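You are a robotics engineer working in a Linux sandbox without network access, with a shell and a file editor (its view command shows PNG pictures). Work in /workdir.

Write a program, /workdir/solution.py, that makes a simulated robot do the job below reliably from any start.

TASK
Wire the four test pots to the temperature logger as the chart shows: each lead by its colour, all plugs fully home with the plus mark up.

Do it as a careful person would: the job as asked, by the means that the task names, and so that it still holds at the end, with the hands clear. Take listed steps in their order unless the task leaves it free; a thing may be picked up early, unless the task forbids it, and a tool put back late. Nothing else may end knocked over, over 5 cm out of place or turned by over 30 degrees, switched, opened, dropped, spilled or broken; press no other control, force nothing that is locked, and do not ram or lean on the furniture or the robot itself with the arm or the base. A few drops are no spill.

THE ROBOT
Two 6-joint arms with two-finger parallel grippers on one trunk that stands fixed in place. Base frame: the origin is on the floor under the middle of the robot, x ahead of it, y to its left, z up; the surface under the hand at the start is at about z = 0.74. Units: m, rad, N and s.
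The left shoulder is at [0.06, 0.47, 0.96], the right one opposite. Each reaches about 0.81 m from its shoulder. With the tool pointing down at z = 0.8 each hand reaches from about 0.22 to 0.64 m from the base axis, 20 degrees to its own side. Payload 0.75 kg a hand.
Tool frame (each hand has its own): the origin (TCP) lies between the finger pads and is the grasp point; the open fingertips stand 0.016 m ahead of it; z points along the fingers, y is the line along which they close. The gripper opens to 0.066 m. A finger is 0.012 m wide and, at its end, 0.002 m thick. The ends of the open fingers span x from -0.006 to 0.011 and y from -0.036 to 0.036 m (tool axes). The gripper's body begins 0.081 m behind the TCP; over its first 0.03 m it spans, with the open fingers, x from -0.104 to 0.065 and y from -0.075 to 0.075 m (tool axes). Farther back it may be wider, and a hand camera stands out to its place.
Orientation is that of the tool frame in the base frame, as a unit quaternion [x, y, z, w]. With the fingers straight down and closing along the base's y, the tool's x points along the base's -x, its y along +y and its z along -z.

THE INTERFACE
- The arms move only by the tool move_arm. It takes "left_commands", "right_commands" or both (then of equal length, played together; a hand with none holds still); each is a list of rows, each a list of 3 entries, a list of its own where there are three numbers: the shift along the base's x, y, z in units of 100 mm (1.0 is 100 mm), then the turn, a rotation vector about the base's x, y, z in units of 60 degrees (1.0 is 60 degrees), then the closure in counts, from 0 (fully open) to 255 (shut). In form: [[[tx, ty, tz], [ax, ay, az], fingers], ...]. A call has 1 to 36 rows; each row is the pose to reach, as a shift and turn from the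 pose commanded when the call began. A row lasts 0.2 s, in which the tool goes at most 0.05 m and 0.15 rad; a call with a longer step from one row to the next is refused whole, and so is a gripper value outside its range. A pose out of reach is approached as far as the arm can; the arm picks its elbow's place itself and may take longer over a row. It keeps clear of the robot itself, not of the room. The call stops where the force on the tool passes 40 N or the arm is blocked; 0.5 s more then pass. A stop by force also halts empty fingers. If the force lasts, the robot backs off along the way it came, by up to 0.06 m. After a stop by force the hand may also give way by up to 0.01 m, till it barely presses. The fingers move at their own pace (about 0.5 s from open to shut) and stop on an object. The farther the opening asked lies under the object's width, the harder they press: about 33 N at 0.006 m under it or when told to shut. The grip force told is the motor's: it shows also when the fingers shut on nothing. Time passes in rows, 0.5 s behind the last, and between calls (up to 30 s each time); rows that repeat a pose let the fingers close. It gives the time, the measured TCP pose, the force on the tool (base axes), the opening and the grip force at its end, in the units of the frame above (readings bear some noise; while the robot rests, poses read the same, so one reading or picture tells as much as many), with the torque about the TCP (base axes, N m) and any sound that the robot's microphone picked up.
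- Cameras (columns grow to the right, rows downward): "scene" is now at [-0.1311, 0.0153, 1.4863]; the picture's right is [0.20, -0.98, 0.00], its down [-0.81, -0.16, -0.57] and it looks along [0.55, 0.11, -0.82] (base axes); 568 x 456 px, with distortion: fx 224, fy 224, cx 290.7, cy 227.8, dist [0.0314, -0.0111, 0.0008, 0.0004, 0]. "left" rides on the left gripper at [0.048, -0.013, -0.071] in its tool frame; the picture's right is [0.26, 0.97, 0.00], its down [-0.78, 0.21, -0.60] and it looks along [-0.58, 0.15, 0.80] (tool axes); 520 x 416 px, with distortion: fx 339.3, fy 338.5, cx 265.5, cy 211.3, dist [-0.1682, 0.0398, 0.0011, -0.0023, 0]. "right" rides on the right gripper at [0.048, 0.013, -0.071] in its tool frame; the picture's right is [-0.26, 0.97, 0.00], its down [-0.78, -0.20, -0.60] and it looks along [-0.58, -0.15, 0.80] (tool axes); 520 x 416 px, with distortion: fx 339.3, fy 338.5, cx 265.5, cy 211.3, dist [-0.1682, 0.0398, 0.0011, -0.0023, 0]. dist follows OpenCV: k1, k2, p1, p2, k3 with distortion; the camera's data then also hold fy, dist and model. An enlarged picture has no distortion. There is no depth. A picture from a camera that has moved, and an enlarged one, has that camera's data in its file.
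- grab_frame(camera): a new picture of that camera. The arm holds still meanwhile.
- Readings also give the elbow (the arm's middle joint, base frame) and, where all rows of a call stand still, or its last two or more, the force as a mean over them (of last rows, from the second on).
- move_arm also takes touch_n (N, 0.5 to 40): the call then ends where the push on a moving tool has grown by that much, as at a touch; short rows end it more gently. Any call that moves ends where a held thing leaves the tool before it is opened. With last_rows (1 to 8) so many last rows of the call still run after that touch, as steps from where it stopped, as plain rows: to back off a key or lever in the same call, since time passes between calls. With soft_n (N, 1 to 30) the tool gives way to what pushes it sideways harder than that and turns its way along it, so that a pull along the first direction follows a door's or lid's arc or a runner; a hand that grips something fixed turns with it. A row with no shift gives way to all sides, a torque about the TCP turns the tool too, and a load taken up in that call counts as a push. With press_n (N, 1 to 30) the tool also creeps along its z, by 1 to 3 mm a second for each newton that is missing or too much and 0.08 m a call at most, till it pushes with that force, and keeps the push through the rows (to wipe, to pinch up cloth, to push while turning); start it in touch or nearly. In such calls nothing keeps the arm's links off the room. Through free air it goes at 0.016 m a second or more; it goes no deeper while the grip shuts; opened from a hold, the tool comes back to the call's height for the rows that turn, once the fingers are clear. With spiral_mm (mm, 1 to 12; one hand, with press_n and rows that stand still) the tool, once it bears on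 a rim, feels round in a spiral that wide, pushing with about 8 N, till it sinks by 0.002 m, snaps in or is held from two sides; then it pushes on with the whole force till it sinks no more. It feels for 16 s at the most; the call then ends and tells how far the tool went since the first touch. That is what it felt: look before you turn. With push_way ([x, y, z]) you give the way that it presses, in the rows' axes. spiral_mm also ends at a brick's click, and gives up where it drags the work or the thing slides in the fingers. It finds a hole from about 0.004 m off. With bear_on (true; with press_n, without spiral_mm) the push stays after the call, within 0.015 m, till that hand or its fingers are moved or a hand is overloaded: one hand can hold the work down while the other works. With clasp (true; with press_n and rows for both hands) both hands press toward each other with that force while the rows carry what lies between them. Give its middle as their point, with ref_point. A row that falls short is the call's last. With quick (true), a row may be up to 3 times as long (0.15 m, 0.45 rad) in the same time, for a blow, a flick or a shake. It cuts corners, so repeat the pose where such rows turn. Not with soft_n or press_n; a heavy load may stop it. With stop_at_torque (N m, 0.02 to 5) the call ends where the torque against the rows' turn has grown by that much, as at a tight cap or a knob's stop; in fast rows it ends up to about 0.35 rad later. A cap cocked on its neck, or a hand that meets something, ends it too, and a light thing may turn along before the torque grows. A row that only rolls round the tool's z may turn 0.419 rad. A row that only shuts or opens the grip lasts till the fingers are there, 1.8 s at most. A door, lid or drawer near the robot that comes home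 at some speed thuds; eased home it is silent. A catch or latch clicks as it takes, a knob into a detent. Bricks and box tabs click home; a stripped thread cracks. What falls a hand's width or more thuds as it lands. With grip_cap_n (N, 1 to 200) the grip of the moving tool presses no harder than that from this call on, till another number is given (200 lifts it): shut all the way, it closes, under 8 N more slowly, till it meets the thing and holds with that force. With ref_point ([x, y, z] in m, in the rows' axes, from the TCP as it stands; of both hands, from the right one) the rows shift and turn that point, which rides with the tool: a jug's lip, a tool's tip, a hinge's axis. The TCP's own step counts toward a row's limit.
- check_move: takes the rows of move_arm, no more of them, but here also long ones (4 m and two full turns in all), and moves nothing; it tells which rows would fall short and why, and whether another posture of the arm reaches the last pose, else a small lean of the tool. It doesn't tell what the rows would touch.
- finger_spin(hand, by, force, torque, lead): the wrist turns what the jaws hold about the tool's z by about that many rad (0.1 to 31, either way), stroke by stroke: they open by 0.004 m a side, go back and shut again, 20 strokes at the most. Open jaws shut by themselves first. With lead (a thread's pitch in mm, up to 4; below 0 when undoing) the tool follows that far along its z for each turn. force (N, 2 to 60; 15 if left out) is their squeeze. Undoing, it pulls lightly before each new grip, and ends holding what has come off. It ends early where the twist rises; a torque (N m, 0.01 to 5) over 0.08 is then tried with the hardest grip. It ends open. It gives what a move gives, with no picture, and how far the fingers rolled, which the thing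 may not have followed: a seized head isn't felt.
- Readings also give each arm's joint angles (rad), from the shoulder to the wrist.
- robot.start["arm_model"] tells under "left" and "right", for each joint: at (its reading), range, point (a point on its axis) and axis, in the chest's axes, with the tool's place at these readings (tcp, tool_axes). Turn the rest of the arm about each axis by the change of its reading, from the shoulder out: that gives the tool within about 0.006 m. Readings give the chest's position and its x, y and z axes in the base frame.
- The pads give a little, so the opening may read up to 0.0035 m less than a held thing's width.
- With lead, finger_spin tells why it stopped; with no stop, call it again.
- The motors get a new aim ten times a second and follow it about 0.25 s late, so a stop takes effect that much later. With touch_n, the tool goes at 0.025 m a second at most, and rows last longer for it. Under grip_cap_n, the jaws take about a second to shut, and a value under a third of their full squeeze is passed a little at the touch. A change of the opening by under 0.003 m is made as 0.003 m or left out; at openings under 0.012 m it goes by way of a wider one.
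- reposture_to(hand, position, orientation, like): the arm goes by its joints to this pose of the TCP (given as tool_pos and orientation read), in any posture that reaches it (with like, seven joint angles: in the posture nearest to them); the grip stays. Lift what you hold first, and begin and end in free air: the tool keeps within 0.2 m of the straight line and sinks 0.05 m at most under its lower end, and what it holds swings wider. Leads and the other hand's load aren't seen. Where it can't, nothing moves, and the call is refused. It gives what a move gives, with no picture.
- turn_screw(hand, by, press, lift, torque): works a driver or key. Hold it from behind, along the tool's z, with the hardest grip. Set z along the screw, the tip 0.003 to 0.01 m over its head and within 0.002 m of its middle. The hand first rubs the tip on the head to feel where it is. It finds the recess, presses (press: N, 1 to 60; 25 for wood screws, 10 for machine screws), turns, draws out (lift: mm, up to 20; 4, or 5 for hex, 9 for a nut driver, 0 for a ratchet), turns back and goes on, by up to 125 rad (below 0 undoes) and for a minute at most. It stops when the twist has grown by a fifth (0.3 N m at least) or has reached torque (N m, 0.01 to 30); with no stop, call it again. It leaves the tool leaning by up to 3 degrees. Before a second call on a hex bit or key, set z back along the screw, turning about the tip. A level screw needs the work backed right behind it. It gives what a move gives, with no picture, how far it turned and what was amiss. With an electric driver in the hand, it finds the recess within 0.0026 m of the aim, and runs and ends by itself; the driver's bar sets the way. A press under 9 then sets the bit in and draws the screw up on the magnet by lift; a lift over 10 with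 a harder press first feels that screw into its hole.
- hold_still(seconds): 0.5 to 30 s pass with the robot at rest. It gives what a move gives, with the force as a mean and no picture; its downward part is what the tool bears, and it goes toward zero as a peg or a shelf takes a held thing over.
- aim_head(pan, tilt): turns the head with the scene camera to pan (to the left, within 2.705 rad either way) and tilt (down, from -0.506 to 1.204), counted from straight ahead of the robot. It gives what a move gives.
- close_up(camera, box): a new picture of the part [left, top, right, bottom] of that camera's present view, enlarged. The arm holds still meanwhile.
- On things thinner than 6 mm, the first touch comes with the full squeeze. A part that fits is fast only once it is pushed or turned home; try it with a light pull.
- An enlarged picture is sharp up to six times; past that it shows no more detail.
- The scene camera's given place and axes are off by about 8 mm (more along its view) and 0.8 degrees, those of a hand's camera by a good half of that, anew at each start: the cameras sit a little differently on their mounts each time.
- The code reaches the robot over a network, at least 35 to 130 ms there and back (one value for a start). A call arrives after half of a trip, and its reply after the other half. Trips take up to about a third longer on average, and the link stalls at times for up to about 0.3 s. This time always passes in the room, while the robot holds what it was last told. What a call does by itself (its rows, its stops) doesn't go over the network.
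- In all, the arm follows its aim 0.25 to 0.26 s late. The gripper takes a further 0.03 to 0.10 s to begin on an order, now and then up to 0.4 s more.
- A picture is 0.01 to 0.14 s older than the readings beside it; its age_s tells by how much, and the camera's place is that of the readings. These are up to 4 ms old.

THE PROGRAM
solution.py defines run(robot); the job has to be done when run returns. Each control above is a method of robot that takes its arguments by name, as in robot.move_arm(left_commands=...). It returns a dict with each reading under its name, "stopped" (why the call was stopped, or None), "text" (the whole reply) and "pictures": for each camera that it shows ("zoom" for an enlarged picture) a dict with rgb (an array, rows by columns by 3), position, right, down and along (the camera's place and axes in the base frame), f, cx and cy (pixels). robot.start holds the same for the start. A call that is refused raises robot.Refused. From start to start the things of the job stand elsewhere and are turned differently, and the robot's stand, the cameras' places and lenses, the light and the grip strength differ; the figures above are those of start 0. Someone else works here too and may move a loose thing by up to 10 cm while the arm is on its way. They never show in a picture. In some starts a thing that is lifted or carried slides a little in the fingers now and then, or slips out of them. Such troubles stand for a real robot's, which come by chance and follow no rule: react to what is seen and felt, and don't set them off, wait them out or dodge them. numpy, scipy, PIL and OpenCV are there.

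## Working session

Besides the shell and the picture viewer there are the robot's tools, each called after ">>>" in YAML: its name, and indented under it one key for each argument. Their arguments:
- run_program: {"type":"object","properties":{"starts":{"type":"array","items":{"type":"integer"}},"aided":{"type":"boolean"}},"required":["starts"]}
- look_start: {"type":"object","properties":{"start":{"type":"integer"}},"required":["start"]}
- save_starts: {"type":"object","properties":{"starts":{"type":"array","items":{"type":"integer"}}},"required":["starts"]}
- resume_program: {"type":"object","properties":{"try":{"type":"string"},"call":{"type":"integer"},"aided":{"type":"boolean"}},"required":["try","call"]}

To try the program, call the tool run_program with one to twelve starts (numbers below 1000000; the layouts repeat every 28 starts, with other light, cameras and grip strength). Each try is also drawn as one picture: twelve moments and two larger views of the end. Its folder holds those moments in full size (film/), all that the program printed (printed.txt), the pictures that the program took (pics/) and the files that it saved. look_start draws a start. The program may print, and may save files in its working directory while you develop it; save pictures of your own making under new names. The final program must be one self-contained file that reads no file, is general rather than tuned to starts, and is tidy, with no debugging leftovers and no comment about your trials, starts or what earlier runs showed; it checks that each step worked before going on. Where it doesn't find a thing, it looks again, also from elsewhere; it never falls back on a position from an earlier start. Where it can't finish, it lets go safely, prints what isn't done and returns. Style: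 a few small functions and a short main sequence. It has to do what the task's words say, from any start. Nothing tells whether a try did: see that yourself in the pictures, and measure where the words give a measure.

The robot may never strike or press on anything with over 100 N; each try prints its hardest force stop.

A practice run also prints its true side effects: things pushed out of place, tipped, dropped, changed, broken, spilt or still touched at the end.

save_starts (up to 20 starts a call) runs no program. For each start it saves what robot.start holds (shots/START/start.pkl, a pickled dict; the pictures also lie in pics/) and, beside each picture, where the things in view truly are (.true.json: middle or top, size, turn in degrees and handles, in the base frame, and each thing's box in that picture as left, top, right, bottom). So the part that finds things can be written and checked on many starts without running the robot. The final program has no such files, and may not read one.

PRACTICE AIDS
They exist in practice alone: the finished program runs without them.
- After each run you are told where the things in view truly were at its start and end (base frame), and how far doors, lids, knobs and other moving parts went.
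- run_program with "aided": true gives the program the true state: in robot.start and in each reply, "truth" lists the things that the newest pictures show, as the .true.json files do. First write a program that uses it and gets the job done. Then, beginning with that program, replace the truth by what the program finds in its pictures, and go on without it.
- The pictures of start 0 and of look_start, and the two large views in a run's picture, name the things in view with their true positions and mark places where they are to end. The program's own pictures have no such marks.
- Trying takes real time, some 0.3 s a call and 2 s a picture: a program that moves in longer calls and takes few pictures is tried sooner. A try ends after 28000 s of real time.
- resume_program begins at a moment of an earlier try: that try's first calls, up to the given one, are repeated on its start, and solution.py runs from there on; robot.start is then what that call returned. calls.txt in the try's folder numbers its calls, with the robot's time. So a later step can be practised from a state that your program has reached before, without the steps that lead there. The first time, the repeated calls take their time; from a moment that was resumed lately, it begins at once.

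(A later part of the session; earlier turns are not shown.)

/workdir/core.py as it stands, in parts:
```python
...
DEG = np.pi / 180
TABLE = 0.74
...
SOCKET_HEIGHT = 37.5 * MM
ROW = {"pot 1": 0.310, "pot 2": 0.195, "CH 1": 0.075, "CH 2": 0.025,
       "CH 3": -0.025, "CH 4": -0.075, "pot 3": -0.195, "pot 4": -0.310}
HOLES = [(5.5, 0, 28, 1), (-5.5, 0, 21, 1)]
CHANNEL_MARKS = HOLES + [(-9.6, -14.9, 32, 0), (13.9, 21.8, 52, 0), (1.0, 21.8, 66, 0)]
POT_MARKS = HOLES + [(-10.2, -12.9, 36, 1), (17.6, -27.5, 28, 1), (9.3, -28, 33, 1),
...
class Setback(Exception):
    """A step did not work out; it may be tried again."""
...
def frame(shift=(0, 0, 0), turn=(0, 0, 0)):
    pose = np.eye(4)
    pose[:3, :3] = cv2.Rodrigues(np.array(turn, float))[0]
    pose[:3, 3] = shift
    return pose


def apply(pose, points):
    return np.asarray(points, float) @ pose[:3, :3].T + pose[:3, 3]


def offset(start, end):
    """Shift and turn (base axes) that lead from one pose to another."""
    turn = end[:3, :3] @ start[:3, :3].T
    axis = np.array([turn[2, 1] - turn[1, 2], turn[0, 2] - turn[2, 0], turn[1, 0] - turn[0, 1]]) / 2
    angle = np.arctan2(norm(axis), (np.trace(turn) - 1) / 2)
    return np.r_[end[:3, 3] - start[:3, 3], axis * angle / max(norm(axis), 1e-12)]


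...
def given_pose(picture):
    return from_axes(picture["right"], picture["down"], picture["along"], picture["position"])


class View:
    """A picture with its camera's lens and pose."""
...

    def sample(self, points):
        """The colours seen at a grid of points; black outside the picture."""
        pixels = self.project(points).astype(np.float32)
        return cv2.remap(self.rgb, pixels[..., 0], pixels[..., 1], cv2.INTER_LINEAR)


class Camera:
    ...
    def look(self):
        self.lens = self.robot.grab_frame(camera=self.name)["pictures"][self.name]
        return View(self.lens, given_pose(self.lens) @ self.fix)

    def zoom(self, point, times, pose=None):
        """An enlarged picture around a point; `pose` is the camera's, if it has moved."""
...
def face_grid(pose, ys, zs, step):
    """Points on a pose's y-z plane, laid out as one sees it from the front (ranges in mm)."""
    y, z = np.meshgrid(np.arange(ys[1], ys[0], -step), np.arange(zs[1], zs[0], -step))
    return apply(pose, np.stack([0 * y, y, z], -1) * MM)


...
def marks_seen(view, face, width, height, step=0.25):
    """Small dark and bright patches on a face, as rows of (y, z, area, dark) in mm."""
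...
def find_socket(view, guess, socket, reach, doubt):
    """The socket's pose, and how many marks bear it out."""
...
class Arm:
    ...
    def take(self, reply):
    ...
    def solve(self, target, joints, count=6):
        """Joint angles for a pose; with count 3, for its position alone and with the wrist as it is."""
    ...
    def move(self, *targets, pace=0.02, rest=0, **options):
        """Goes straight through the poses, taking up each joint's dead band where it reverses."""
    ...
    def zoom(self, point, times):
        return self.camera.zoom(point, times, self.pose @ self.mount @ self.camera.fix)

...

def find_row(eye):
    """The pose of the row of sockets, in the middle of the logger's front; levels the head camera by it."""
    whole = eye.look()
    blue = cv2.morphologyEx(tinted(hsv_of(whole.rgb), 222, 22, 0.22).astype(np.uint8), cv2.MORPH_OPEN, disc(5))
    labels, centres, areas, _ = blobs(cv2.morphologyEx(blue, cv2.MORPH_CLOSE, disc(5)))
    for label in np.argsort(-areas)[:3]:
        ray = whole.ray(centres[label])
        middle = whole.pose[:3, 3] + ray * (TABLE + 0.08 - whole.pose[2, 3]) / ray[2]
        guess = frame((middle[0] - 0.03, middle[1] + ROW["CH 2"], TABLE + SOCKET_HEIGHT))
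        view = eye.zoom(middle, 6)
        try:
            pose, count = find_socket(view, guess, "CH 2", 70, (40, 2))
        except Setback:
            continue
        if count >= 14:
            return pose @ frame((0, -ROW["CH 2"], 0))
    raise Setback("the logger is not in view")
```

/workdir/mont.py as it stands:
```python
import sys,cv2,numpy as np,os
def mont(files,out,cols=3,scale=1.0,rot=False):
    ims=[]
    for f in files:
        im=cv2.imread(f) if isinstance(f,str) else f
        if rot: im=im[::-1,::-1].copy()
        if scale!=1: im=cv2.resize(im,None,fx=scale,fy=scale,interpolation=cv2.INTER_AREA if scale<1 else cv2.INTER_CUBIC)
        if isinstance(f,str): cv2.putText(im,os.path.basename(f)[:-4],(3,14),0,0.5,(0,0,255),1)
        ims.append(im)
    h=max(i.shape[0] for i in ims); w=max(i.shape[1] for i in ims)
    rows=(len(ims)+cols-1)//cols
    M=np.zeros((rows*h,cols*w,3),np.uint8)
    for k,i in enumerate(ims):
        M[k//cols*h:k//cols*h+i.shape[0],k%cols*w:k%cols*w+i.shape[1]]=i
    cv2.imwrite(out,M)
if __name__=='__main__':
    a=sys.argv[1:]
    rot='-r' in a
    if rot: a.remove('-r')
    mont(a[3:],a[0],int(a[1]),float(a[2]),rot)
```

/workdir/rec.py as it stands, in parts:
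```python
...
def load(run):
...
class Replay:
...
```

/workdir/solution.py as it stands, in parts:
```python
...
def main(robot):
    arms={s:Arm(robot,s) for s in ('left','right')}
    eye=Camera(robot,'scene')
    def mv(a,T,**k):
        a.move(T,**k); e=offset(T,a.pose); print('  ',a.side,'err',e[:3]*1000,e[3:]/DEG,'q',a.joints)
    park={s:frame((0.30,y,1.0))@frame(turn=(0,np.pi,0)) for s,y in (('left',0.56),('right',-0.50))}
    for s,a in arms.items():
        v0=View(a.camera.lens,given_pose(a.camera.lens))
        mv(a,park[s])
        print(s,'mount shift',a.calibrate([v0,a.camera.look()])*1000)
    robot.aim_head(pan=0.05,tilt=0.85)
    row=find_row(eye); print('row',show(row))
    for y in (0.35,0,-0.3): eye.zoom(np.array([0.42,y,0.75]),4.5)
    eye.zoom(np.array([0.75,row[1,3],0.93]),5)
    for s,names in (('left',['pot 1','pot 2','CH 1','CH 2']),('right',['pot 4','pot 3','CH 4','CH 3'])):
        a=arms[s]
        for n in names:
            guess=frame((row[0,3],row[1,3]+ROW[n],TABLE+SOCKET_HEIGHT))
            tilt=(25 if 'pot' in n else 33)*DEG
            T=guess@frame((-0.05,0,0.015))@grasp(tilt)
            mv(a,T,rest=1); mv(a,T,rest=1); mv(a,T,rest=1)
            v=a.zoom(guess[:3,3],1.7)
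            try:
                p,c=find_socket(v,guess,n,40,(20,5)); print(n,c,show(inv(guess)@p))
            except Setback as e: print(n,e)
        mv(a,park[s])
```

View /workdir/v/a.png

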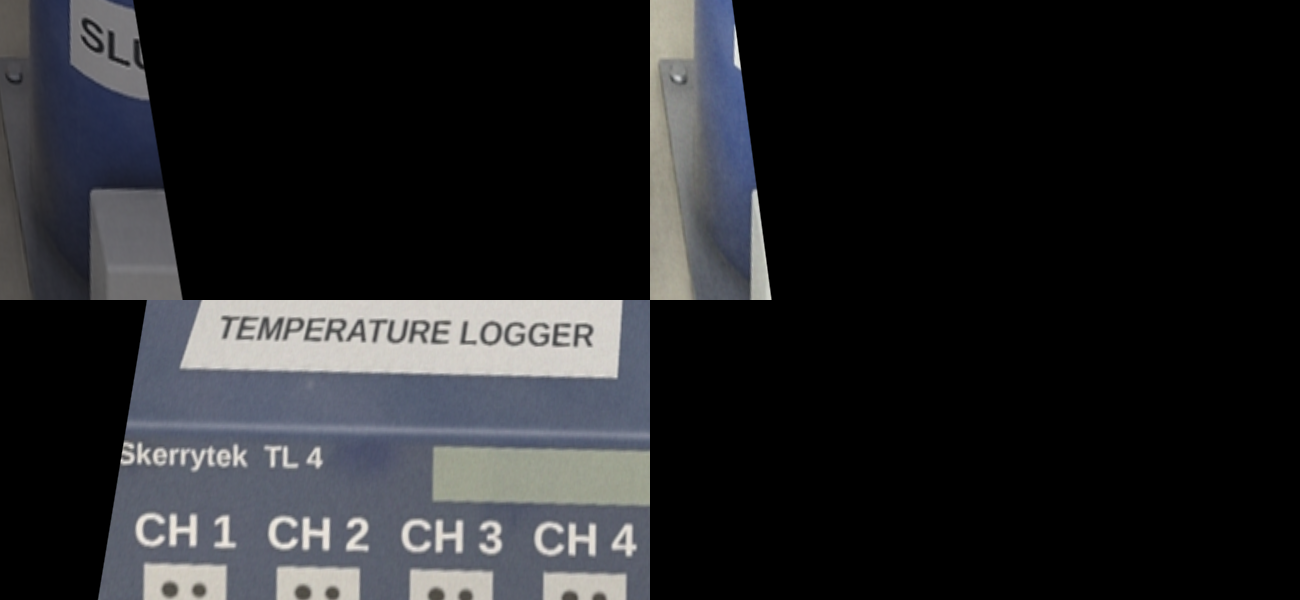

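```bash
cd /workdir; cat > t1.py <<'E'
from core import *
import rec,pickle
from mont import mont
np.set_printoptions(precision=1,suppress=True,linewidth=200)
def coarse(whole):
    x, y = np.meshgrid(np.arange(0.3, 0.8, 0.005), np.arange(-0.35, 0.35, 0.005), indexing="ij")
    def blue(*spots):
        places = np.stack([x, y, np.full_like(x, TABLE)], -1)
        rgb = np.array([whole.sample(places + spot) for spot in itertools.product(*spots)]) / whole.rgb.mean((0, 1))
        return np.clip((rgb[..., 2] - rgb[..., 0]) / (rgb.sum(-1) + 1e-3), 0, 0.06).mean(0)
    across=np.linspace(-0.1,0.1,11)
    pots=[ROW[n]+s for n in ROW if n.startswith('pot') for s in (-0.03,0,0.03)]
    score = blue([0],across,[0.005,0.015,0.05,0.09])+blue([0.01,0.07],across,[0.098])+blue([0.04],pots,[0.07,0.08])-blue([-0.012,-0.03],across,[0])-blue([0],[-0.125,0.125],[0.01,0.03,0.05])
    k=score.argmax()
    return x.flat[k],y.flat[k],score.max()
ims=[]
for r in ('007_start0','007_start3','007_start13','007_start24'):
    log=rec.load(r)
    w=[e[2]['pictures']['scene'] for e in log if e[0]=='grab_frame' and 'scene' in e[2]['pictures']][0]
    z=[e[2]['pictures']['zoom'] for e in log if e[0]=='close_up'][0]
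    whole=View(w,given_pose(w)); v=View(z,given_pose(z))
    cx,cy,s=coarse(whole); print(r,cx,cy,s)
    if r=='007_start0': continue
    g=frame((cx,cy,0.7775))
    ims.append(v.sample(face_grid(g,(-130,130),(-50,70),0.4))[...,::-1])
    s=marks_seen(v,g,130,35); print(s[s[:,3]==1].T[:3]);  print(s[s[:,3]==0].T[:3])
mont(ims,'v/a.png',2,1)
for k in range(28):
    st=pickle.load(open(f'shots/{k}/start.pkl','rb')); w=st['pictures']['scene']
    print(k,np.array(coarse(View(w,given_pose(w))))*1000,end='; ')
E
time python3 t1.py
```

```text
007_start0 0.5350000000000001 0.08500000000000041 0.16183503456699647
007_start3 0.5250000000000001 0.02000000000000035 0.16412911655134244
[[-106.5   76.2   26.   -90.2    8.1   80.8   30.5   69.8   19.4  -20.   -31.1  -70.5  -81.6   65.5   15.1]
 [  32.1   20.9   20.4   15.8   14.4   -5.4   -5.7   -5.4   -5.8   -6.1   -6.2   -6.5   -6.6  -16.5  -16.9]
 [  43.5   24.9   24.4    8.1   14.1   29.7   30.2   22.5   22.3   29.9   22.5   30.1   22.4   41.9   41.4]]
[[ 89.3  76.3  60.5  39.1  10.1  25.8 -11.3 -24.3 -40.7 -61.6 -74.7 -91.   75.1  24.6 -25.7 -76.2  81.1  30.6  19.4 -19.9 -70.4  65.6  15.2 -35.2 -85.8]
 [ 17.2  17.1  16.2  16.9  16.4  16.8  16.5  16.4  16.2  16.1  16.   15.8  -5.4  -5.8  -6.1  -6.6 -11.2 -11.6 -10.7 -12.  -12.3 -20.4 -20.9 -21.3 -21.6]
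 [ 57.   66.2  43.   56.3  52.   67.8  56.4  68.1  52.1  56.8  69.   50.8  15.   16.4  15.1  15.2  23.1  21.2   9.8  20.4  20.2  32.2  32.   34.2  34.2]]
007_start13 0.5450000000000002 0.035000000000000364 0.16514886398166373
[[-109.1   76.9   26.3    8.1   81.7   70.5   31.1   19.9  -19.6  -30.8  -70.4  -81.5]
 [  31.8   20.9   20.3   14.1   -5.2   -5.3   -5.7   -5.9   -6.3   -6.5   -6.9   -7.1]
 [  16.4   24.1   22.8   11.5   27.4   20.7   27.6   20.5   28.1   20.4   28.2   20.2]]
[[ 90.1  76.9  61.2  39.5  26.2  10.4 -11.2 -24.3 -40.7 -61.7 -74.9 -91.3  75.9  82.   31.  -19.4 -70.4  66.5  15.9 -34.8 -85.4]
 [ 17.2  17.2  16.3  16.6  16.6  16.1  16.   16.   15.7  15.5  15.4  15.1  -5.2 -10.9 -11.5 -12.1 -12.7 -20.1 -20.7 -21.4 -21.9]
 [ 60.4  72.1  43.8  60.8  71.4  55.8  58.7  71.6  55.8  60.2  71.6  53.3  13.8  16.6  16.7  15.4  15.2  36.6  36.1  37.1  35.5]]
007_start24 0.46000000000000013 0.12500000000000044 0.15674429846566634
[[ 79.8  29.6  11.6  84.9  73.8  34.6  23.6 -15.7 -26.7 -66.1 -77.2 -30.7]
 [ 23.8  22.6  16.3  -2.4  -2.6  -3.6  -3.8  -4.7  -4.9  -5.8  -6.1 -16.1]
 [ 23.4  21.9  11.9  27.1  19.6  27.1  19.7  26.9  19.6  27.3  19.8  35.6]]
[[ 92.9  79.9  64.2  42.8  29.7  14.   -7.5 -20.5 -36.7 -57.7 -70.7 -86.9  85.1 -65.9  69.8  19.6 -30.7 -81. ]
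 [ 20.3  20.1  18.9  19.1  18.8  18.3  18.1  17.8  17.2  16.9  16.7  16.2  -8.1 -11.6 -17.5 -18.7 -19.9 -21.1]
 [ 60.5  70.   45.3  61.7  72.2  56.4  60.9  72.8  57.1  61.4  71.6  55.6  15.   15.1  37.4  35.9  36.1  37.8]]
0 [535.   85.  155.2]; 1 [535.   40.  161.9]; 2 [535.  40. 133.]; 3 [525.   20.  158.1]; 4 [550.  30. 160.]; 5 [530.   25.  136.8]; 6 [545.   45.  139.7]; 7 [555.   35.  156.7]; 8 [535.   35.  152.3]; 9 [540.   30.  160.1]; 10 [545.   25.  155.7]; 11 [540.  25. 140.]; 12 [540.   35.  145.1]; 13 [545.  35. 145.]; 14 [535.   30.  164.2]; 15 [540.   25.  131.2]; 16 [550.   30.  159.5]; 17 [535.   80.  155.4]; 18 [530.  25. 150.]; 19 [530.   45.  147.4]; 20 [550.   25.  140.7]; 21 [540.   40.  131.8]; 22 [550.   25.  159.5]; 23 [520.   10.  131.7]; 24 [460.  120.  153.9]; 25 [555. -10. 163.]; 26 [560.   20.  163.5]; 27 [545.   20.  152.4]; 
real	0m5.129s
user	0m5.088s
sys	0m0.141s
```

View /workdir/v/a.png

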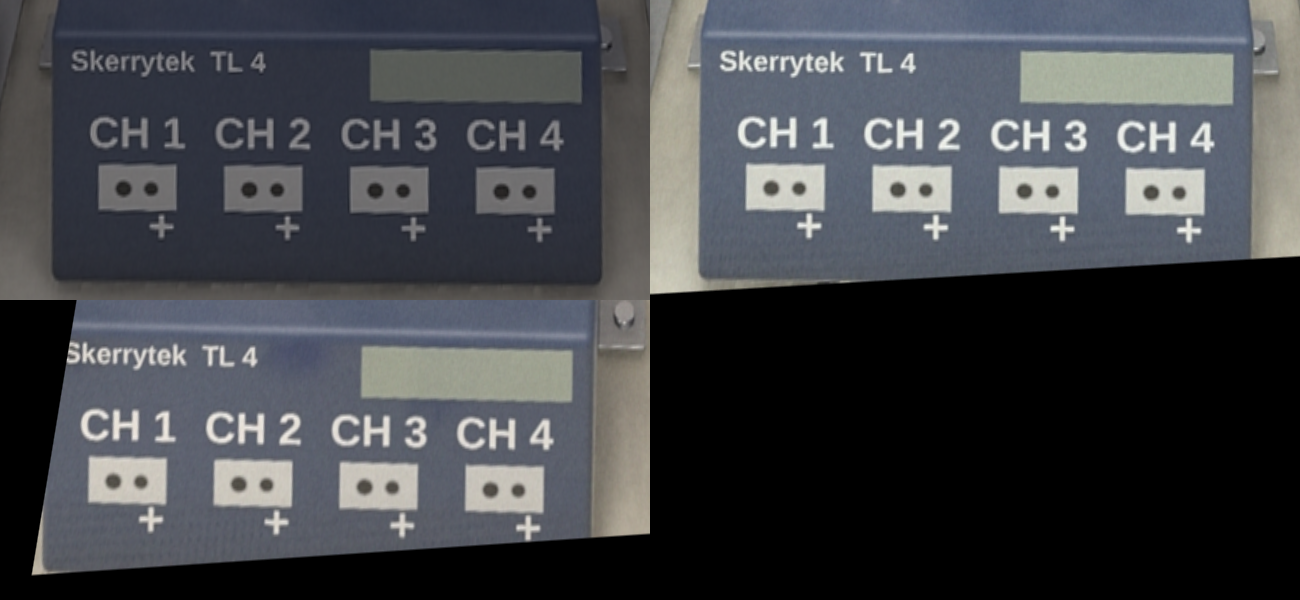

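```bash
cd /workdir; python3 - <<'E'
s=open('core.py').read()
a=s.index('def find_row(eye):')
s=s[:a]+'''def blue_row(view):
    """Roughly where the logger's front is: the place at which the blue of logger and pots fits best."""
    x, y = np.meshgrid(np.arange(0.3, 0.8, 0.005), np.arange(-0.35, 0.35, 0.005))
    places = np.stack([x, y, np.full_like(x, TABLE)], -1)

    def blue(*spots):
        rgb = np.array([view.sample(places + spot) for spot in itertools.product(*spots)]) / view.rgb.mean((0, 1))
        return np.clip((rgb[..., 2] - rgb[..., 0]) / (rgb.sum(-1) + 1e-3), 0, 0.06).mean(0)

    logger = np.linspace(-0.1, 0.1, 11)
    pots = [ROW[name] + side for name in ROW if name.startswith("pot") for side in (-0.03, 0, 0.03)]
    score = (blue([0], logger, [0.005, 0.015, 0.05, 0.09]) + blue([0.01, 0.07], logger, [0.098])
             + blue([0.04], pots, [0.07, 0.08]) - blue([-0.012, -0.03], logger, [0])
             - blue([0], [-0.125, 0.125], [0.01, 0.03, 0.05]))
    return frame(places.reshape(-1, 3)[score.argmax()] + [0, 0, SOCKET_HEIGHT])


def find_row(eye):
    """The pose of the row of sockets, in the middle of the logger's front."""
    guess = blue_row(eye.look())
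    view = eye.zoom(guess[:3, 3], 6)
    pose, count = find_socket(view, guess @ frame((0, ROW["CH 2"], 0)), "CH 2", 45, (40, 3))
    if count < 14:
        raise Setback("the logger's front is not in view")
    left, right = (view.at_height(apply(pose, (0, y - ROW["CH 2"], 0)), TABLE + SOCKET_HEIGHT) for y in (0.1, -0.1))
    return frame((left + right) / 2, (0, 0, np.arctan2(right[0] - left[0], left[1] - right[1])))
'''
s=s.replace('''    def sample(self, points):''','''    def at_height(self, point, height):
        """Slides a point along its line of sight to this height."""
        ray = point - self.pose[:3, 3]
        return point + ray * (height - point[2]) / ray[2]

    def sample(self, points):''')
s=s.replace("(-9.6, -14.9, 32, 0), (13.9, 21.8, 52, 0), (1.0, 21.8, 66, 0)","(-9.6, -14.9, 35, 0), (13.9, 22.2, 58, 0), (1.0, 22.2, 69, 0)")
open('core.py','w').write(s)
s=open('solution.py').read()
s=s.replace("tilt=0.85","tilt=0.75").replace("for y in (0.35,0,-0.3): eye.zoom(np.array([0.42,y,0.75]),4.5)","for y in (0.38,0.05,-0.28): eye.zoom(np.array([0.38,y,0.75]),4.5)")
s=s.replace("mv(a,T,rest=1); mv(a,T,rest=1); mv(a,T,rest=1)","a.move(T,rest=1); e=[offset(T,a.pose)]\n            for k in range(3): a.move(T,rest=1); e.append(offset(T,a.pose))\n            print('   ',*[np.round(x[:3]*1000,1) for x in e],e[-1][3:]/DEG,a.joints[3:5])")
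open('solution.py','w').write(s)
E
```

```text
(no output)
```

>>> run_program:
  starts: [0,3,13]

```text
start 0: the program ran to its end; ended at 69 s after 53 calls; force stops 0; side effects: none; picture: runs/008_start0/film.png
truly, at the start (base frame, m): yellow lead middle [0.346, 0.286, 0.742]; yellow plug middle [0.456, 0.306, 0.746], turned -98.0 degrees; yellow plug middle [0.446, 0.237, 0.746], turned -98.0 degrees; green lead middle [0.266, -0.255, 0.742]; green plug middle [0.352, -0.184, 0.746], turned -69.0 degrees; green plug middle [0.378, -0.249, 0.746], turned -69.0 degrees; orange lead middle [0.263, 0.395, 0.743]; orange plug middle [0.344, 0.465, 0.746], turned -60.0 degrees; orange plug middle [0.355, 0.433, 0.746], turned -52.0 degrees; purple lead middle [0.365, 0.081, 0.742]; purple plug middle [0.476, 0.094, 0.746], turned -102.0 degrees; purple plug middle [0.462, 0.026, 0.746], turned -102.0 degrees
truly, at the end (base frame, m): yellow lead middle [0.346, 0.286, 0.742]; yellow plug middle [0.456, 0.306, 0.746], turned -98.0 degrees; yellow plug middle [0.446, 0.237, 0.746], turned -98.0 degrees; green lead middle [0.266, -0.255, 0.742]; green plug middle [0.352, -0.184, 0.746], turned -69.0 degrees; green plug middle [0.378, -0.249, 0.746], turned -69.0 degrees; orange lead middle [0.263, 0.395, 0.743]; orange plug middle [0.344, 0.465, 0.746], turned -60.0 degrees; orange plug middle [0.355, 0.433, 0.746], turned -52.0 degrees; purple lead middle [0.365, 0.081, 0.742]; purple plug middle [0.476, 0.094, 0.746], turned -102.0 degrees; purple plug middle [0.462, 0.026, 0.746], turned -102.0 degrees
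   left err [-2.  -1.9  0.4] [-1.03  0.34 -0.  ] q [-0.36 -0.32  2.1   0.01  1.37 -0.37]
left mount shift [-3.1   6.2   7.16]
   right err [-0.6  1.4  7.7] [ 1.15 -0.    0.34] q [-0.14 -0.37  2.12  0.02  1.4  -0.14]
right mount shift [0.04 0.92 3.6 ]
row [524.71  82.68 777.5 ] [ 0.    0.   -0.02]
    [-2.4  4.1 -3.1] [0.3 0.  0.3] [-0.4 -1.2  0.6] [ 0.3 -0.7 -0.1] [-0.15 -0.07 -0.39] [-0.45  0.23]
pot 1 8 [0.49 0.25 0.38] [-0.3  -0.7   1.35]
    [ 0.5  1.7 -3.4] [-1.8  0.5 -3.7] [0.5 0.2 1.5] [0.5 0.2 1.1] [-0.04 -0.18 -0.36] [-0.6  0.4]
pot 2 8 [ 0.78  0.26 -0.06] [-0.3  -0.58  1.61]
    [ 0.6  2.5 -2.7] [ 0.7 -0.1 -1.3] [-0.8  0.7 -3.2] [-1.4  1.  -1.9] [ 0.36  0.23 -0.01] [-0.86  0.56]
CH 1 9 [ 2.36  1.02 -1.64] [-1.02 -0.93 -0.52]
    [-0.   0.4  0.7] [-0.5 -0.7  0.5] [-1.2  0.1 -1.1] [ 0.7 -1.4  0.4] [ 0.02 -0.1  -0.47] [-0.77  0.65]
CH 2 14 [ 1.69  0.81 -1.58] [-0.62 -0.37  0.54]
   left err [ 2.1 -6.  10.1] [-1.15 -0.46  0.46] q [-0.35 -0.33  2.08  0.02  1.39 -0.35]
    [-2.4 -4.4 -6.6] [ 0.1  0.5 -2.9] [-2.3 -1.5 -2.1] [-3.3 -1.8 -2.2] [-0.22  0.29 -0.05] [-0.58  0.49]
pot 4 8 [ 5.34 -5.94 -0.73] [-3.42 -0.34  3.9 ]
    [-0.6 -1.5 -1.2] [0.8 1.6 0.5] [-0.1  0.4  0.2] [-0.1  0.3  0.3] [-0.02  0.18  0.11] [-0.49  0.72]
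pot 3 8 [ 5.35 -6.07 -0.91] [-3.43 -0.39  3.99]
    [-2.5 -0.3 -6.4] [2.4 1.5 2.2] [ 0.9  1.  -0.4] [-0.5 -0.8 -4.4] [-0.04  0.01 -0.25] [-0.61  0.96]
CH 4 9 [ 6.29 -6.96 -1.31] [-4.9  -1.26  1.4 ]
    [-1.1  1.   3.5] [ 0.3 -0.1  1.1] [-0.3 -0.1 -0.5] [0.5 1.1 0. ] [ 0.21 -0.24 -0.3 ] [-0.54  1.23]
CH 3 14 [ 6.23 -7.4  -2.4 ] [-4.57  0.18  2.77]
   right err [ 0.7  5.5 13.1] [ 1.03 -0.34 -0.46] q [-0.12 -0.38  2.11  0.02  1.41 -0.11]

start 3: the program ran to its end; ended at 70 s after 53 calls; force stops 0; side effects: none; picture: runs/008_start3/film.png
truly, at the start (base frame, m): yellow lead middle [0.382, 0.254, 0.743]; yellow plug middle [0.492, 0.279, 0.746], turned -95.0 degrees; yellow plug middle [0.481, 0.211, 0.746], turned -91.0 degrees; green lead middle [0.278, -0.241, 0.742]; green plug middle [0.383, -0.201, 0.746], turned -88.0 degrees; green plug middle [0.385, -0.271, 0.746], turned -88.0 degrees; orange lead middle [0.35, 0.359, 0.743]; orange plug middle [0.427, 0.435, 0.746], turned -66.0 degrees; orange plug middle [0.467, 0.373, 0.747], turned -67.0 degrees; purple lead middle [0.32, -0.047, 0.742]; purple plug middle [0.43, -0.068, 0.746], turned -119.0 degrees; purple plug middle [0.396, -0.129, 0.746], turned -119.0 degrees
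truly, at the end (base frame, m): yellow lead middle [0.382, 0.254, 0.743]; yellow plug middle [0.492, 0.279, 0.746], turned -95.0 degrees; yellow plug middle [0.481, 0.211, 0.746], turned -91.0 degrees; green lead middle [0.278, -0.241, 0.742]; green plug middle [0.383, -0.201, 0.746], turned -88.0 degrees; green plug middle [0.385, -0.271, 0.746], turned -88.0 degrees; orange lead middle [0.35, 0.359, 0.743]; orange plug middle [0.427, 0.435, 0.746], turned -66.0 degrees; orange plug middle [0.467, 0.373, 0.747], turned -67.0 degrees; purple lead middle [0.32, -0.047, 0.742]; purple plug middle [0.43, -0.068, 0.746], turned -119.0 degrees; purple plug middle [0.396, -0.129, 0.746], turned -119.0 degrees
   left err [ 0.4 -1.   2.8] [-1.38  0.34 -0.11] q [-0.37 -0.31  2.09  0.02  1.38 -0.38]
left mount shift [-6.64  3.25  8.27]
   right err [-3.3  2.5  6. ] [1.03 0.11 0.11] q [-0.13 -0.38  2.13  0.02  1.39 -0.14]
right mount shift [-1.73  0.92  5.91]
row [519.27  20.1  777.5 ] [ 0.    0.   -0.43]
    [1.1 3.4 1. ] [ 0.5 -1.5  0.3] [-3.5  0.7 -2.6] [-1.7  2.1 -0.8] [0.11 0.04 0.02] [-0.61  0.31]
pot 1 8 [ 7.52 14.39 -0.82] [ 1.   -0.03  0.  ]
    [ 1.4  3.1 -1.7] [-0.3 -1.1 -0.6] [-0.8  1.  -1.6] [-0.6 -0.3 -0.8] [ 0.14 -0.07 -0.09] [-0.59  0.51]
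pot 2 8 [ 7.86 14.07 -1.24] [1.13 0.4  0.23]
    [ 2.8 -0.2 -1.3] [-0.4  0.9 -2.5] [-0.7 -0.1 -2.5] [-0.6  0.7 -1.3] [ 0.22 -0.1   0.07] [-0.76  0.69]
CH 1 10 [ 8.47 15.35 -2.05] [ 0.93 -0.18 -0.41]
    [-0.5 -0.7  3.3] [ 0.1  0.9 -0.2] [ 0.6 -0.   0.2] [-0.4  1.3 -1.6] [ 0.71  0.23 -0.39] [-0.68  0.81]
CH 2 14 [ 7.69 14.69 -2.36] [ 1.07  0.29 -0.09]
   left err [ 3.2 -8.1 12.7] [-1.72 -0.46  1.15] q [-0.35 -0.32  2.06  0.03  1.4  -0.33]
    [-2.  -6.1 -2.3] [ 1.1  1.  -0.1] [2.4 1.9 1.8] [0.7 0.7 0. ] [ 0.14 -0.29 -0.09] [-0.63  0.37]
pot 4 8 [ 5.83 18.35  4.71] [ 0.99 -2.83  0.67]
    [ 0.7  1.1 -2.7] [-2.6 -0.8 -6.5] [ 0.2  0.4 -0.6] [-0.3 -2.1  1.3] [-0.04 -0.29 -0.36] [-0.57  0.59]
pot 3 8 [ 5.41 18.57  5.18] [ 1.17 -2.84  0.28]
    [ 1.4 -0.7 -1. ] [ 0.4 -0.8 -0.8] [-0.1  2.   2.6] [0.1 1.  1.2] [-0.03 -0.1   0.11] [-0.7   0.78]
CH 4 5 [ 4.5  19.75  5.67] [ 0.63 -3.69 -1.28]
    [ 0.3 -0.1 -0.3] [ 0.8  0.3 -0.6] [ 0.3  0.1 -0.1] [-0.8 -0.2 -1.9] [-0.14  0.12  0.08] [-0.63  0.92]
CH 3 10 [ 5.15 18.61  5.81] [ 0.69 -3.38 -1.27]
   right err [ 3.4  9.1 16.3] [ 1.38 -0.69 -0.46] q [-0.11 -0.38  2.1   0.03  1.41 -0.1 ]

start 13: the program ran to its end; ended at 74 s after 53 calls; force stops 0; side effects: none; picture: runs/008_start13/film.png
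truly, at the start (base frame, m): yellow lead middle [0.322, 0.278, 0.744]; yellow plug middle [0.434, 0.254, 0.746], turned -115.0 degrees; yellow plug middle [0.395, 0.197, 0.746], turned -123.0 degrees; green lead middle [0.264, -0.228, 0.742]; green plug middle [0.372, -0.253, 0.746], turned -121.0 degrees; green plug middle [0.336, -0.312, 0.746], turned -121.0 degrees; orange lead middle [0.344, 0.451, 0.743]; orange plug middle [0.456, 0.465, 0.746], turned -102.0 degrees; orange plug middle [0.436, 0.394, 0.746], turned -98.0 degrees; purple lead middle [0.31, -0.123, 0.742]; purple plug middle [0.422, -0.117, 0.746], turned -105.0 degrees; purple plug middle [0.404, -0.184, 0.746], turned -105.0 degrees
truly, at the end (base frame, m): yellow lead middle [0.322, 0.278, 0.744]; yellow plug middle [0.434, 0.254, 0.746], turned -115.0 degrees; yellow plug middle [0.395, 0.197, 0.746], turned -123.0 degrees; green lead middle [0.264, -0.228, 0.742]; green plug middle [0.372, -0.253, 0.746], turned -121.0 degrees; green plug middle [0.336, -0.312, 0.746], turned -121.0 degrees; orange lead middle [0.344, 0.451, 0.743]; orange plug middle [0.456, 0.465, 0.746], turned -102.0 degrees; orange plug middle [0.436, 0.394, 0.746], turned -98.0 degrees; purple lead middle [0.31, -0.123, 0.742]; purple plug middle [0.422, -0.117, 0.746], turned -105.0 degrees; purple plug middle [0.404, -0.184, 0.746], turned -105.0 degrees
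   left err [-2.5  0.7 -0.1] [-1.26  0.69  0.11] q [-0.38 -0.31  2.1   0.02  1.38 -0.38]
left mount shift [-1.94  0.65 -1.04]
   right err [-2.7 -1.7  8.6] [ 1.26 -0.    0.23] q [-0.15 -0.38  2.13  0.02  1.4  -0.16]
right mount shift [-2.3  -1.41  1.54]
row [540.16  35.92 777.5 ] [ 0.    0.   -0.57]
    [-2.7  2.  -4.4] [-0.9 -0.8 -0.2] [ 0.3 -1.4  0. ] [-0.2 -0.1 -0.6] [-0.21  0.04  0.42] [-0.5   0.31]
pot 1 8 [-14.42  -0.39  -1.24] [ 1.25 -0.26 -0.48]
    [ 1.6  2.3 -1.9] [-0.5  1.7 -0.6] [-0.   0.7  0.6] [ 0.5 -0.6  0.5] [ 0.05 -0.07 -0.22] [-0.55  0.5 ]
pot 2 8 [-13.54   0.43  -0.71] [ 1.41 -0.42 -0.63]
    [ 3.1 -1.8 -1.9] [ 0.2 -2.5 -3.3] [-1.2 -0.6 -3.9] [-0.8 -1.4 -1.1] [ 0.1   0.26 -0.33] [-0.74  0.66]
CH 1 8 [-10.18   1.65  -2.44] [ 1.35 -0.54 -1.12]
    [-1.2 -0.8  3.3] [1.4 1.4 1.8] [ 1.2  0.6 -0.3] [ 0.5 -0.6 -0.8] [-0.07  0.01  0.22] [-0.68  0.78]
CH 2 12 [-10.08   1.33  -2.56] [ 1.66  0.24 -0.59]
   left err [ 4.8 -6.9  9.7] [-1.15 -0.46  0.46] q [-0.35 -0.32  2.07  0.02  1.39 -0.34]
    [-3.  -1.6 -5.4] [ 0.3  3.5 -1.9] [ 0.3 -0.5 -1.1] [1.1 0.8 1.1] [ 0.14 -0.07 -0.09] [-0.54  0.42]
pot 4 8 [-14.79   0.71   3.03] [ 0.53 -2.    0.07]
    [ 0.5 -0.5 -0.6] [ 0.1 -1.6 -1.6] [-0.1 -0.4 -0.7] [0.3 0.3 0. ] [ 0.21  0.04 -0.42] [-0.51  0.64]
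pot 3 8 [-15.41   0.73   3.4 ] [ 0.52 -2.48 -0.15]
    [ 2.1 -2.  -1.5] [0.2 1.6 0.1] [-0.1  1.4 -0.2] [-1.1 -0.1 -3.3] [-0.22  0.12 -0.07] [-0.65  0.83]
CH 4 7 [-14.45   1.64   3.31] [ 0.21 -1.42 -0.93]
    [0.5 1.9 4.1] [-0.5  0.4 -1. ] [ 0.4  0.4 -0.5] [1.3 0.5 0.5] [-0.22 -0.24 -0.07] [-0.59  0.99]
CH 3 11 [-14.75   0.35   3.51] [ 0.18 -2.09 -1.33]
   right err [ 4.2  4.  12.5] [ 1.15 -0.46 -0.69] q [-0.12 -0.36  2.1   0.02  1.4  -0.12]
```

```bash
cd /workdir; cat > t2.py <<'E'
from core import *
import rec,sys
np.set_printoptions(precision=1,suppress=True,linewidth=200,formatter={'float':lambda v:'%7.1f'%v})
R=rec.Replay(sys.argv[1]); side=sys.argv[2]
a=Arm(R,side); cmd=a.pose.copy(); qc=a.joints.copy()
for name,kw,r in R.log[1:]:
    if name!='move_arm' or side+'_commands' not in kw: continue
    row=kw[side+'_commands'][-1]
    new=frame(turn=np.array(row[1])*60*DEG)@cmd; new[:3,3]=cmd[:3,3]+np.array(row[0])/10; cmd=new
    q0=a.joints.copy(); a.take(r)
    qn=a.solve(cmd,a.joints); qm=a.solve(a.pose,a.joints)
    print(len(kw[side+'_commands']),'dcmd',(qn-qc)*1000,'dq',(a.joints-q0)*1000,'lead',(qn-qm)*1000); qc=qn
E
python3 t2.py 008_start0 right; python3 t2.py 008_start3 left | head -12
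```

```text
22 dcmd [-1075.8  -879.4  1070.4    -0.5  -216.6 -1075.8] dq [-1085.0  -866.0  1039.0    21.0  -182.0 -1093.0] lead [    8.3   -11.7    29.8   -20.5   -33.0    17.6]
20 dcmd [  791.8   883.9  -256.7  -631.6  -873.4  1321.5] dq [  792.0   843.0  -205.0  -623.0  -911.0  1299.0] lead [    9.4    26.9   -21.7   -30.0     5.0    42.6]
2 dcmd [    1.7   -36.9   -12.0    23.5     8.1   -21.6] dq [    4.0     0.0   -15.0    14.0     5.0   -11.0] lead [    6.7   -10.8   -15.1   -24.3     1.9    32.2]
2 dcmd [   -5.7    -8.9    19.0     8.8     0.7    -9.2] dq [    0.0   -10.0    15.0    -5.0    -7.0     7.0] lead [    2.2    -9.2   -13.1    -7.9    13.1    14.7]
2 dcmd [   -1.0    35.9   -18.7    14.3     8.8   -16.1] dq [   -2.0     0.0     0.0    10.0     4.0   -10.0] lead [    0.6    27.5   -32.3    -0.6    17.8     4.9]
7 dcmd [  193.4   202.1  -396.8    83.8   236.0    50.6] dq [  192.0   200.0  -389.0    77.0   237.0    54.0] lead [    2.0    30.0   -42.0     8.1    17.9     1.1]
2 dcmd [   -0.5   -34.8    -3.7     5.7    -5.8    -7.5] dq [    0.0     0.0    -5.0     5.0    -5.0    -2.0] lead [    2.5    -5.7   -36.9     2.9    16.2     0.7]
2 dcmd [   -0.7    -2.6    22.6    -0.5     0.3    -1.1] dq [    0.0     0.0     0.0     7.0     5.0   -10.0] lead [    2.4    -6.9   -16.7    -1.3    12.8     5.4]
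2 dcmd [    0.5    -0.9     4.0    -7.4    -3.8     9.7] dq [    0.0     0.0     0.0     0.0     0.0     0.0] lead [    3.1    -7.5   -13.0    -8.7     9.0    15.3]
7 dcmd [  179.9   333.6  -553.7  -107.4   248.8   134.8] dq [  185.0   297.0  -511.0  -126.0   229.0   157.0] lead [   -2.6    27.5   -53.5     8.4    27.4    -3.8]
2 dcmd [   -6.7   -36.1   -11.5    14.5     7.6   -12.9] dq [   -7.0     0.0   -34.0    18.0    21.0   -20.0] lead [   -2.4    -9.8   -30.6     5.0    13.1     1.8]
2 dcmd [    6.0    -8.6    24.0    -6.1   -13.0     5.7] dq [    2.0     0.0    11.0     0.0    -7.0     0.0] lead [    2.9   -17.5   -16.3    -2.4     7.2     7.5]
2 dcmd [    0.5    -8.0    15.1    -4.0    -7.5     8.9] dq [    0.0    -2.0    16.0    -7.0   -11.0    16.0] lead [    2.2   -23.2   -20.9     3.3    12.7    -2.1]
5 dcmd [   42.5   344.4  -649.6    81.5   297.8  -157.0] dq [   45.0   243.0  -514.0    71.0   238.0  -124.0] lead [    0.4    76.8  -153.9    13.4    71.1   -34.2]
2 dcmd [   -5.2    40.9   -34.2     4.7    37.8   -21.4] dq [   -3.0    15.0   -21.0     4.0    12.0   -12.0] lead [   -1.6   105.0  -169.1    13.5    99.2   -42.6]
2 dcmd [    5.9     8.4     0.0    -8.1     7.3     7.2] dq [    3.0    21.0   -38.0    -2.0    24.0    -2.0] lead [    1.7    89.1  -125.4     6.6    78.0   -31.8]
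2 dcmd [   -5.5   -32.9     0.0     8.1   -13.7     2.8] dq [   -2.0     2.0    -5.0     0.0    -5.0     4.0] lead [   -3.5    58.5  -129.9    16.7    74.6   -34.7]
31 dcmd [-1181.9 -1676.2  1832.4   525.5    83.8 -1267.7] dq [-1190.0 -1616.0  1682.0   555.0   182.0 -1313.0] lead [    4.8    -3.5    24.2   -13.8   -25.7    11.4]
20 dcmd [-1110.2  -586.9   687.8     2.1  -110.1 -1110.8] dq [-1117.0  -597.0   681.0    21.0   -84.0 -1122.0] lead [    6.7     9.6     7.7   -18.2   -27.2    11.0]
18 dcmd [  793.4   658.0    39.8  -699.5 -1034.6  1427.5] dq [  796.0   642.0    61.0  -672.0 -1056.0  1393.0] lead [    4.9    25.4   -14.0   -46.7    -4.0    47.1]
2 dcmd [   -0.2     1.4    -0.9    47.0   -11.2   -45.5] dq [    7.0     4.0     0.0    14.0   -12.0    -7.0] lead [   -1.5    24.2   -13.5   -18.2    -4.8    12.2]
2 dcmd [   -6.4   -34.6    19.0    27.9    -2.6   -32.5] dq [   -5.0     0.0     8.0    37.0    -2.0   -46.0] lead [   -2.4   -10.3    -3.2   -25.9    -5.9    24.9]
2 dcmd [   -0.4    -0.8   -19.3    -7.2     8.2    12.3] dq [   -6.0    -4.0     0.0   -14.0    -2.0    16.0] lead [    0.7    -7.6   -22.9   -16.6     4.5    19.3]
7 dcmd [  266.0   171.8  -265.1    35.7   202.5   180.6] dq [  264.0   142.0  -260.0    10.0   196.0   206.0] lead [    4.7    22.6   -29.0     8.7    14.3    -7.4]
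2 dcmd [    4.8   -35.4    -4.8    18.0     5.0   -16.9] dq [    7.0     0.0    -7.0    18.0     5.0   -16.0] lead [    1.9   -13.0   -25.9     7.3    11.0    -4.9]
2 dcmd [   -6.2    -2.5    17.2     1.2     0.5    -2.4] dq [   -5.0     0.0     4.0    10.0     0.0   -12.0] lead [   -0.0   -15.2   -11.4    -0.7    10.9     4.5]
2 dcmd [    5.4    -2.2    -0.3   -10.6    -8.8    11.2] dq [    5.0    -2.0     0.0   -19.0    -2.0    19.0] lead [    0.8   -16.8   -12.4     5.8     3.7    -3.5]
7 dcmd [  234.1   234.3  -345.0  -171.2   185.4   299.4] dq [  232.0   202.0  -330.0  -180.0   175.0   308.0] lead [    2.9    14.2   -25.6    15.2    13.2   -13.4]
2 dcmd [    1.9   -36.7    18.9    17.4     5.1   -11.7] dq [    2.0     0.0     0.0    21.0    12.0   -20.0] lead [    2.8   -21.8    -6.6    10.6     6.7    -2.8]
2 dcmd [   -0.4    -6.6     4.6    -7.6    -8.3     8.3] dq [    2.0     0.0     0.0     2.0    -4.0     0.0] lead [    2.2   -27.3    -4.0     2.8     5.3     5.4]
```

```bash
cd /workdir; cat > t2.py <<'E'
from core import *
import rec,sys
np.set_printoptions(precision=1,suppress=True,linewidth=200,formatter={'float':lambda v:'%6.1f'%v})
def data(run,side):
    R=rec.Replay(run)
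    a=Arm(R,side); cmd=a.pose.copy(); out=[]
    for name,kw,r in R.log[1:]:
        if name!='move_arm' or side+'_commands' not in kw: continue
        row=kw[side+'_commands'][-1]
        new=frame(turn=np.array(row[1])*60*DEG)@cmd; new[:3,3]=cmd[:3,3]+np.array(row[0])/10; cmd=new
        q0=a.joints.copy(); a.take(r)
        out.append((cmd,a.pose.copy(),a.joints.copy(),a.joints-q0,len(kw[side+'_commands']),a.force))
    return a,out
if __name__=='__main__':
  for run in sys.argv[1:]:
    for side in ('left','right'):
        a,out=data(run,side)
        E=np.array([offset(p,c) for c,p,*_ in out])
        print(run,side,'start',a.robot.start[side+'_tool_pos'],a.robot.start[side+'_orientation'])
        if run==sys.argv[1]:
            for e,o in zip(E,out): print(o[4],e*1000,o[3]*1000,o[5])
        print('mean',E.mean(0)*1000,'sd',E.std(0)*1000)
E
python3 t2.py 008_start0 008_start3 008_start13
```

```text
008_start0 left start [0.3438, 0.239, 1.0628] [0.0, 1.0, 0.004, -0.004]
17 [   0.8    2.2   -7.6    9.8   15.2    0.4] [-1049.0 -346.0  575.0   14.0 -227.0 -1050.0] [   1.5   -1.1    3.9]
17 [   5.4   -3.2   -2.3    1.3   -4.4    3.8] [ 602.0  621.0  117.0 -522.0 -1145.0 1075.0] [  -6.8    2.1    2.9]
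2 [   9.6   -4.1   10.8   -4.1  -36.5   -0.7] [   4.0   -3.0  -11.0   56.0    5.0  -44.0] [  -1.2    1.5   -5.7]
2 [   4.1   -1.8    6.1    4.1  -20.1    4.6] [   0.0   -4.0    5.0    7.0  -10.0  -10.0] [   9.6   -2.7   -5.2]
2 [   4.9   -1.4   -2.9   10.2   -1.7   10.6] [   0.0    6.0   -5.0   -4.0    5.0    0.0] [  -7.6    1.1    2.1]
7 [   3.7   -3.2   -1.0    1.2    1.2    6.7] [ 309.0  106.0 -178.0 -186.0  176.0  448.0] [  -6.7    6.0    2.3]
2 [   4.1   -0.9    9.7   -9.8  -16.4    6.4] [   0.0   -3.0    2.0   35.0   -3.0  -28.0] [   6.6   -5.0   -5.6]
2 [   9.6   -4.7   13.1  -16.9  -29.1    1.6] [  -2.0  -11.0   -2.0   -2.0    0.0    0.0] [  -1.3   -0.4   -6.4]
2 [   3.4   -3.3   -2.6    6.4    5.6    4.7] [   0.0    0.0    0.0    0.0    0.0   -8.0] [  -4.8    3.3    3.4]
8 [   2.9   -5.5   -0.4   -0.7   -4.3    3.6] [ 276.0  168.0 -243.0 -257.0  157.0  443.0] [  -4.9    7.4    2.0]
2 [   5.2   -8.7   15.7  -24.3  -18.5    1.2] [   5.0    0.0   -1.0  -21.0    0.0   33.0] [  -1.4    1.5   -3.3]
2 [   3.6   -3.8   14.1  -17.4  -13.5    5.8] [  -3.0    0.0    3.0   25.0   -5.0  -28.0] [   6.4   -8.7   -4.6]
2 [   3.4   -6.0   16.0  -23.2  -19.3    2.7] [   3.0   -4.0    0.0   -5.0    7.0    4.0] [   3.8   -4.9   -4.3]
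4 [   2.3   -6.4    1.0   -3.9    0.8   -1.5] [  73.0   91.0 -187.0   85.0  102.0  -42.0] [  -6.1    9.2    1.7]
2 [   2.9   -6.9    0.5   -7.0    1.4   -5.4] [   0.0    0.0   -1.0    5.0    0.0   -5.0] [  -6.1    7.9    3.5]
2 [   1.6   -0.2   -3.7    3.9    9.4    3.9] [  -1.0    2.0    3.0    4.0   -3.0  -11.0] [   1.0   -2.5    3.3]
2 [   4.8   -3.4    0.8   -8.6   -1.2   10.1] [   0.0    1.0   -5.0   -5.0   -4.0    2.0] [  -7.5    8.2    2.0]
26 [   2.3    1.3    4.0   15.9  -20.7    6.3] [-1252.0 -979.0  478.0  794.0  735.0 -1808.0] [  -1.0    0.8   -5.6]
mean [   4.1   -3.3    4.0   -3.5   -8.5    3.6] sd [   2.3    2.8    7.3   11.2   13.5    3.9]
008_start0 right start [0.3467, -0.0699, 0.9934] [0.0, 1.0, -0.006, -0.004]
22 [  -1.9   -1.8   -6.0  -21.9  -11.9   -5.8] [-1085.0 -866.0 1039.0   21.0 -182.0 -1093.0] [   8.7   -1.0    3.7]
20 [   3.1    4.4   -5.6   -5.6   -7.1   -9.2] [ 792.0  843.0 -205.0 -623.0 -911.0 1299.0] [  -7.4   -5.8    2.8]
2 [   6.1    6.1   10.1   14.8  -30.2   -5.9] [   4.0    0.0  -15.0   14.0    5.0  -11.0] [  -2.2   -1.1   -5.2]
2 [   4.3    2.2    7.8    4.9  -15.7  -10.6] [   0.0  -10.0   15.0   -5.0   -7.0    7.0] [   8.0    5.9   -4.1]
2 [   5.2    2.2   -4.5  -10.0    3.3  -10.2] [  -2.0    0.0    0.0   10.0    4.0  -10.0] [  -5.4   -2.7    1.3]
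7 [   3.8    5.5   -4.4   -1.3    3.6  -10.7] [ 192.0  200.0 -389.0   77.0  237.0   54.0] [  -7.7   -9.8    1.8]
2 [   6.7    8.4   13.7   20.4  -20.1   -6.1] [   0.0    0.0   -5.0    5.0   -5.0   -2.0] [  -2.3   -1.2   -2.9]
2 [   3.0    3.7    8.4    8.6  -11.5   -6.7] [   0.0    0.0    0.0    7.0    5.0  -10.0] [   2.8    1.5   -3.3]
2 [   3.0    3.4    8.1    9.6  -15.5   -9.3] [   0.0    0.0    0.0    0.0    0.0    0.0] [   4.0    3.9   -2.2]
7 [   4.5    3.0   -0.5    2.0   -0.2  -17.3] [ 185.0  297.0 -511.0 -126.0  229.0  157.0] [  -8.7  -14.4    2.6]
2 [   4.9    5.0   15.7   27.4  -13.4  -12.6] [  -7.0    0.0  -34.0   18.0   21.0  -20.0] [   3.1    5.2   -1.7]
2 [   2.2    5.7   16.3   26.1  -17.4   -6.3] [   2.0    0.0   11.0    0.0   -7.0    0.0] [   8.5   15.3   -2.0]
2 [   2.7    6.4   20.7   28.0  -16.9   -4.0] [   0.0   -2.0   16.0   -7.0  -11.0   16.0] [  10.0   17.1   -4.7]
5 [   2.0    3.7   -0.4    0.2    1.4   -8.0] [  45.0  243.0 -514.0   71.0  238.0 -124.0] [ -11.1  -20.4    2.1]
2 [   3.4    2.3   -1.5   -3.6    1.1  -16.4] [  -3.0   15.0  -21.0    4.0   12.0  -12.0] [ -11.1  -18.9    2.0]
2 [   2.2    3.8   -0.4    3.1   -5.5  -11.5] [   3.0   21.0  -38.0   -2.0   24.0   -2.0] [  -6.9  -12.8    1.0]
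2 [   4.6    4.4   13.5   21.7   -5.3  -12.9] [  -2.0    2.0   -5.0    0.0   -5.0    4.0] [  -2.0   -4.8   -2.0]
31 [  -1.3   -1.4   -6.3  -14.0   -3.3   -4.6] [-1190.0 -1616.0 1682.0  555.0  182.0 -1313.0] [   8.8   -0.4    1.5]
mean [   3.2    3.7    4.7    6.1   -9.2   -9.3] sd [   2.1    2.5    8.7   14.3    9.1    3.7]
008_start3 left start [0.381, 0.1727, 0.9948] [0.001, 1.0, 0.004, -0.004]
mean [   3.2   -2.9    4.8   -5.0   -9.1    3.1] sd [   2.4    2.8    8.0   15.3   11.2    3.4]
008_start3 right start [0.3366, -0.1099, 0.9943] [-0.001, 1.0, -0.006, -0.003]
mean [   3.6    4.5    4.8    3.1  -10.6   -5.7] sd [   2.3    3.0    8.1   13.5   10.2    3.1]
008_start13 left start [0.3092, 0.1727, 1.096] [0.001, 1.0, 0.005, -0.004]
mean [   5.9   -4.1    6.0   -2.9  -10.6    4.7] sd [   3.1    3.1    8.5   14.0   13.4    4.6]
008_start13 right start [0.345, -0.0779, 0.9943] [0.0, 1.0, -0.004, -0.003]
mean [   3.8    4.1    4.5    4.9   -8.8   -7.1] sd [   3.3    2.5    8.5   12.9   11.0    4.6]
```

```bash
cd /workdir; cat > t3.py <<'E'
from core import *
import rec
from mont import mont
ims=[]
for r in ('008_start0','008_start3','008_start13'):
    log=rec.load(r)
    z=[e[2]['pictures']['zoom'] for e in log if e[0]=='close_up' and e[1]['camera']=='scene']
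    tiles=[View(p,given_pose(p)) for p in z[1:4]]
    x,y=np.meshgrid(np.arange(0.62,0.15,-0.001),np.arange(0.65,-0.55,-0.001),indexing='ij')
    g=np.stack([x,y,0*x+0.749],-1)
    ims.append(np.max([t.sample(g) for t in tiles],0)[...,::-1])
    ch=z[4]['rgb'][...,::-1]
mont(ims[:2],'v/a.png',1,1)
cv2.imwrite('v/b.png',ch)
E
python3 t3.py
```

```text
(no output)
```

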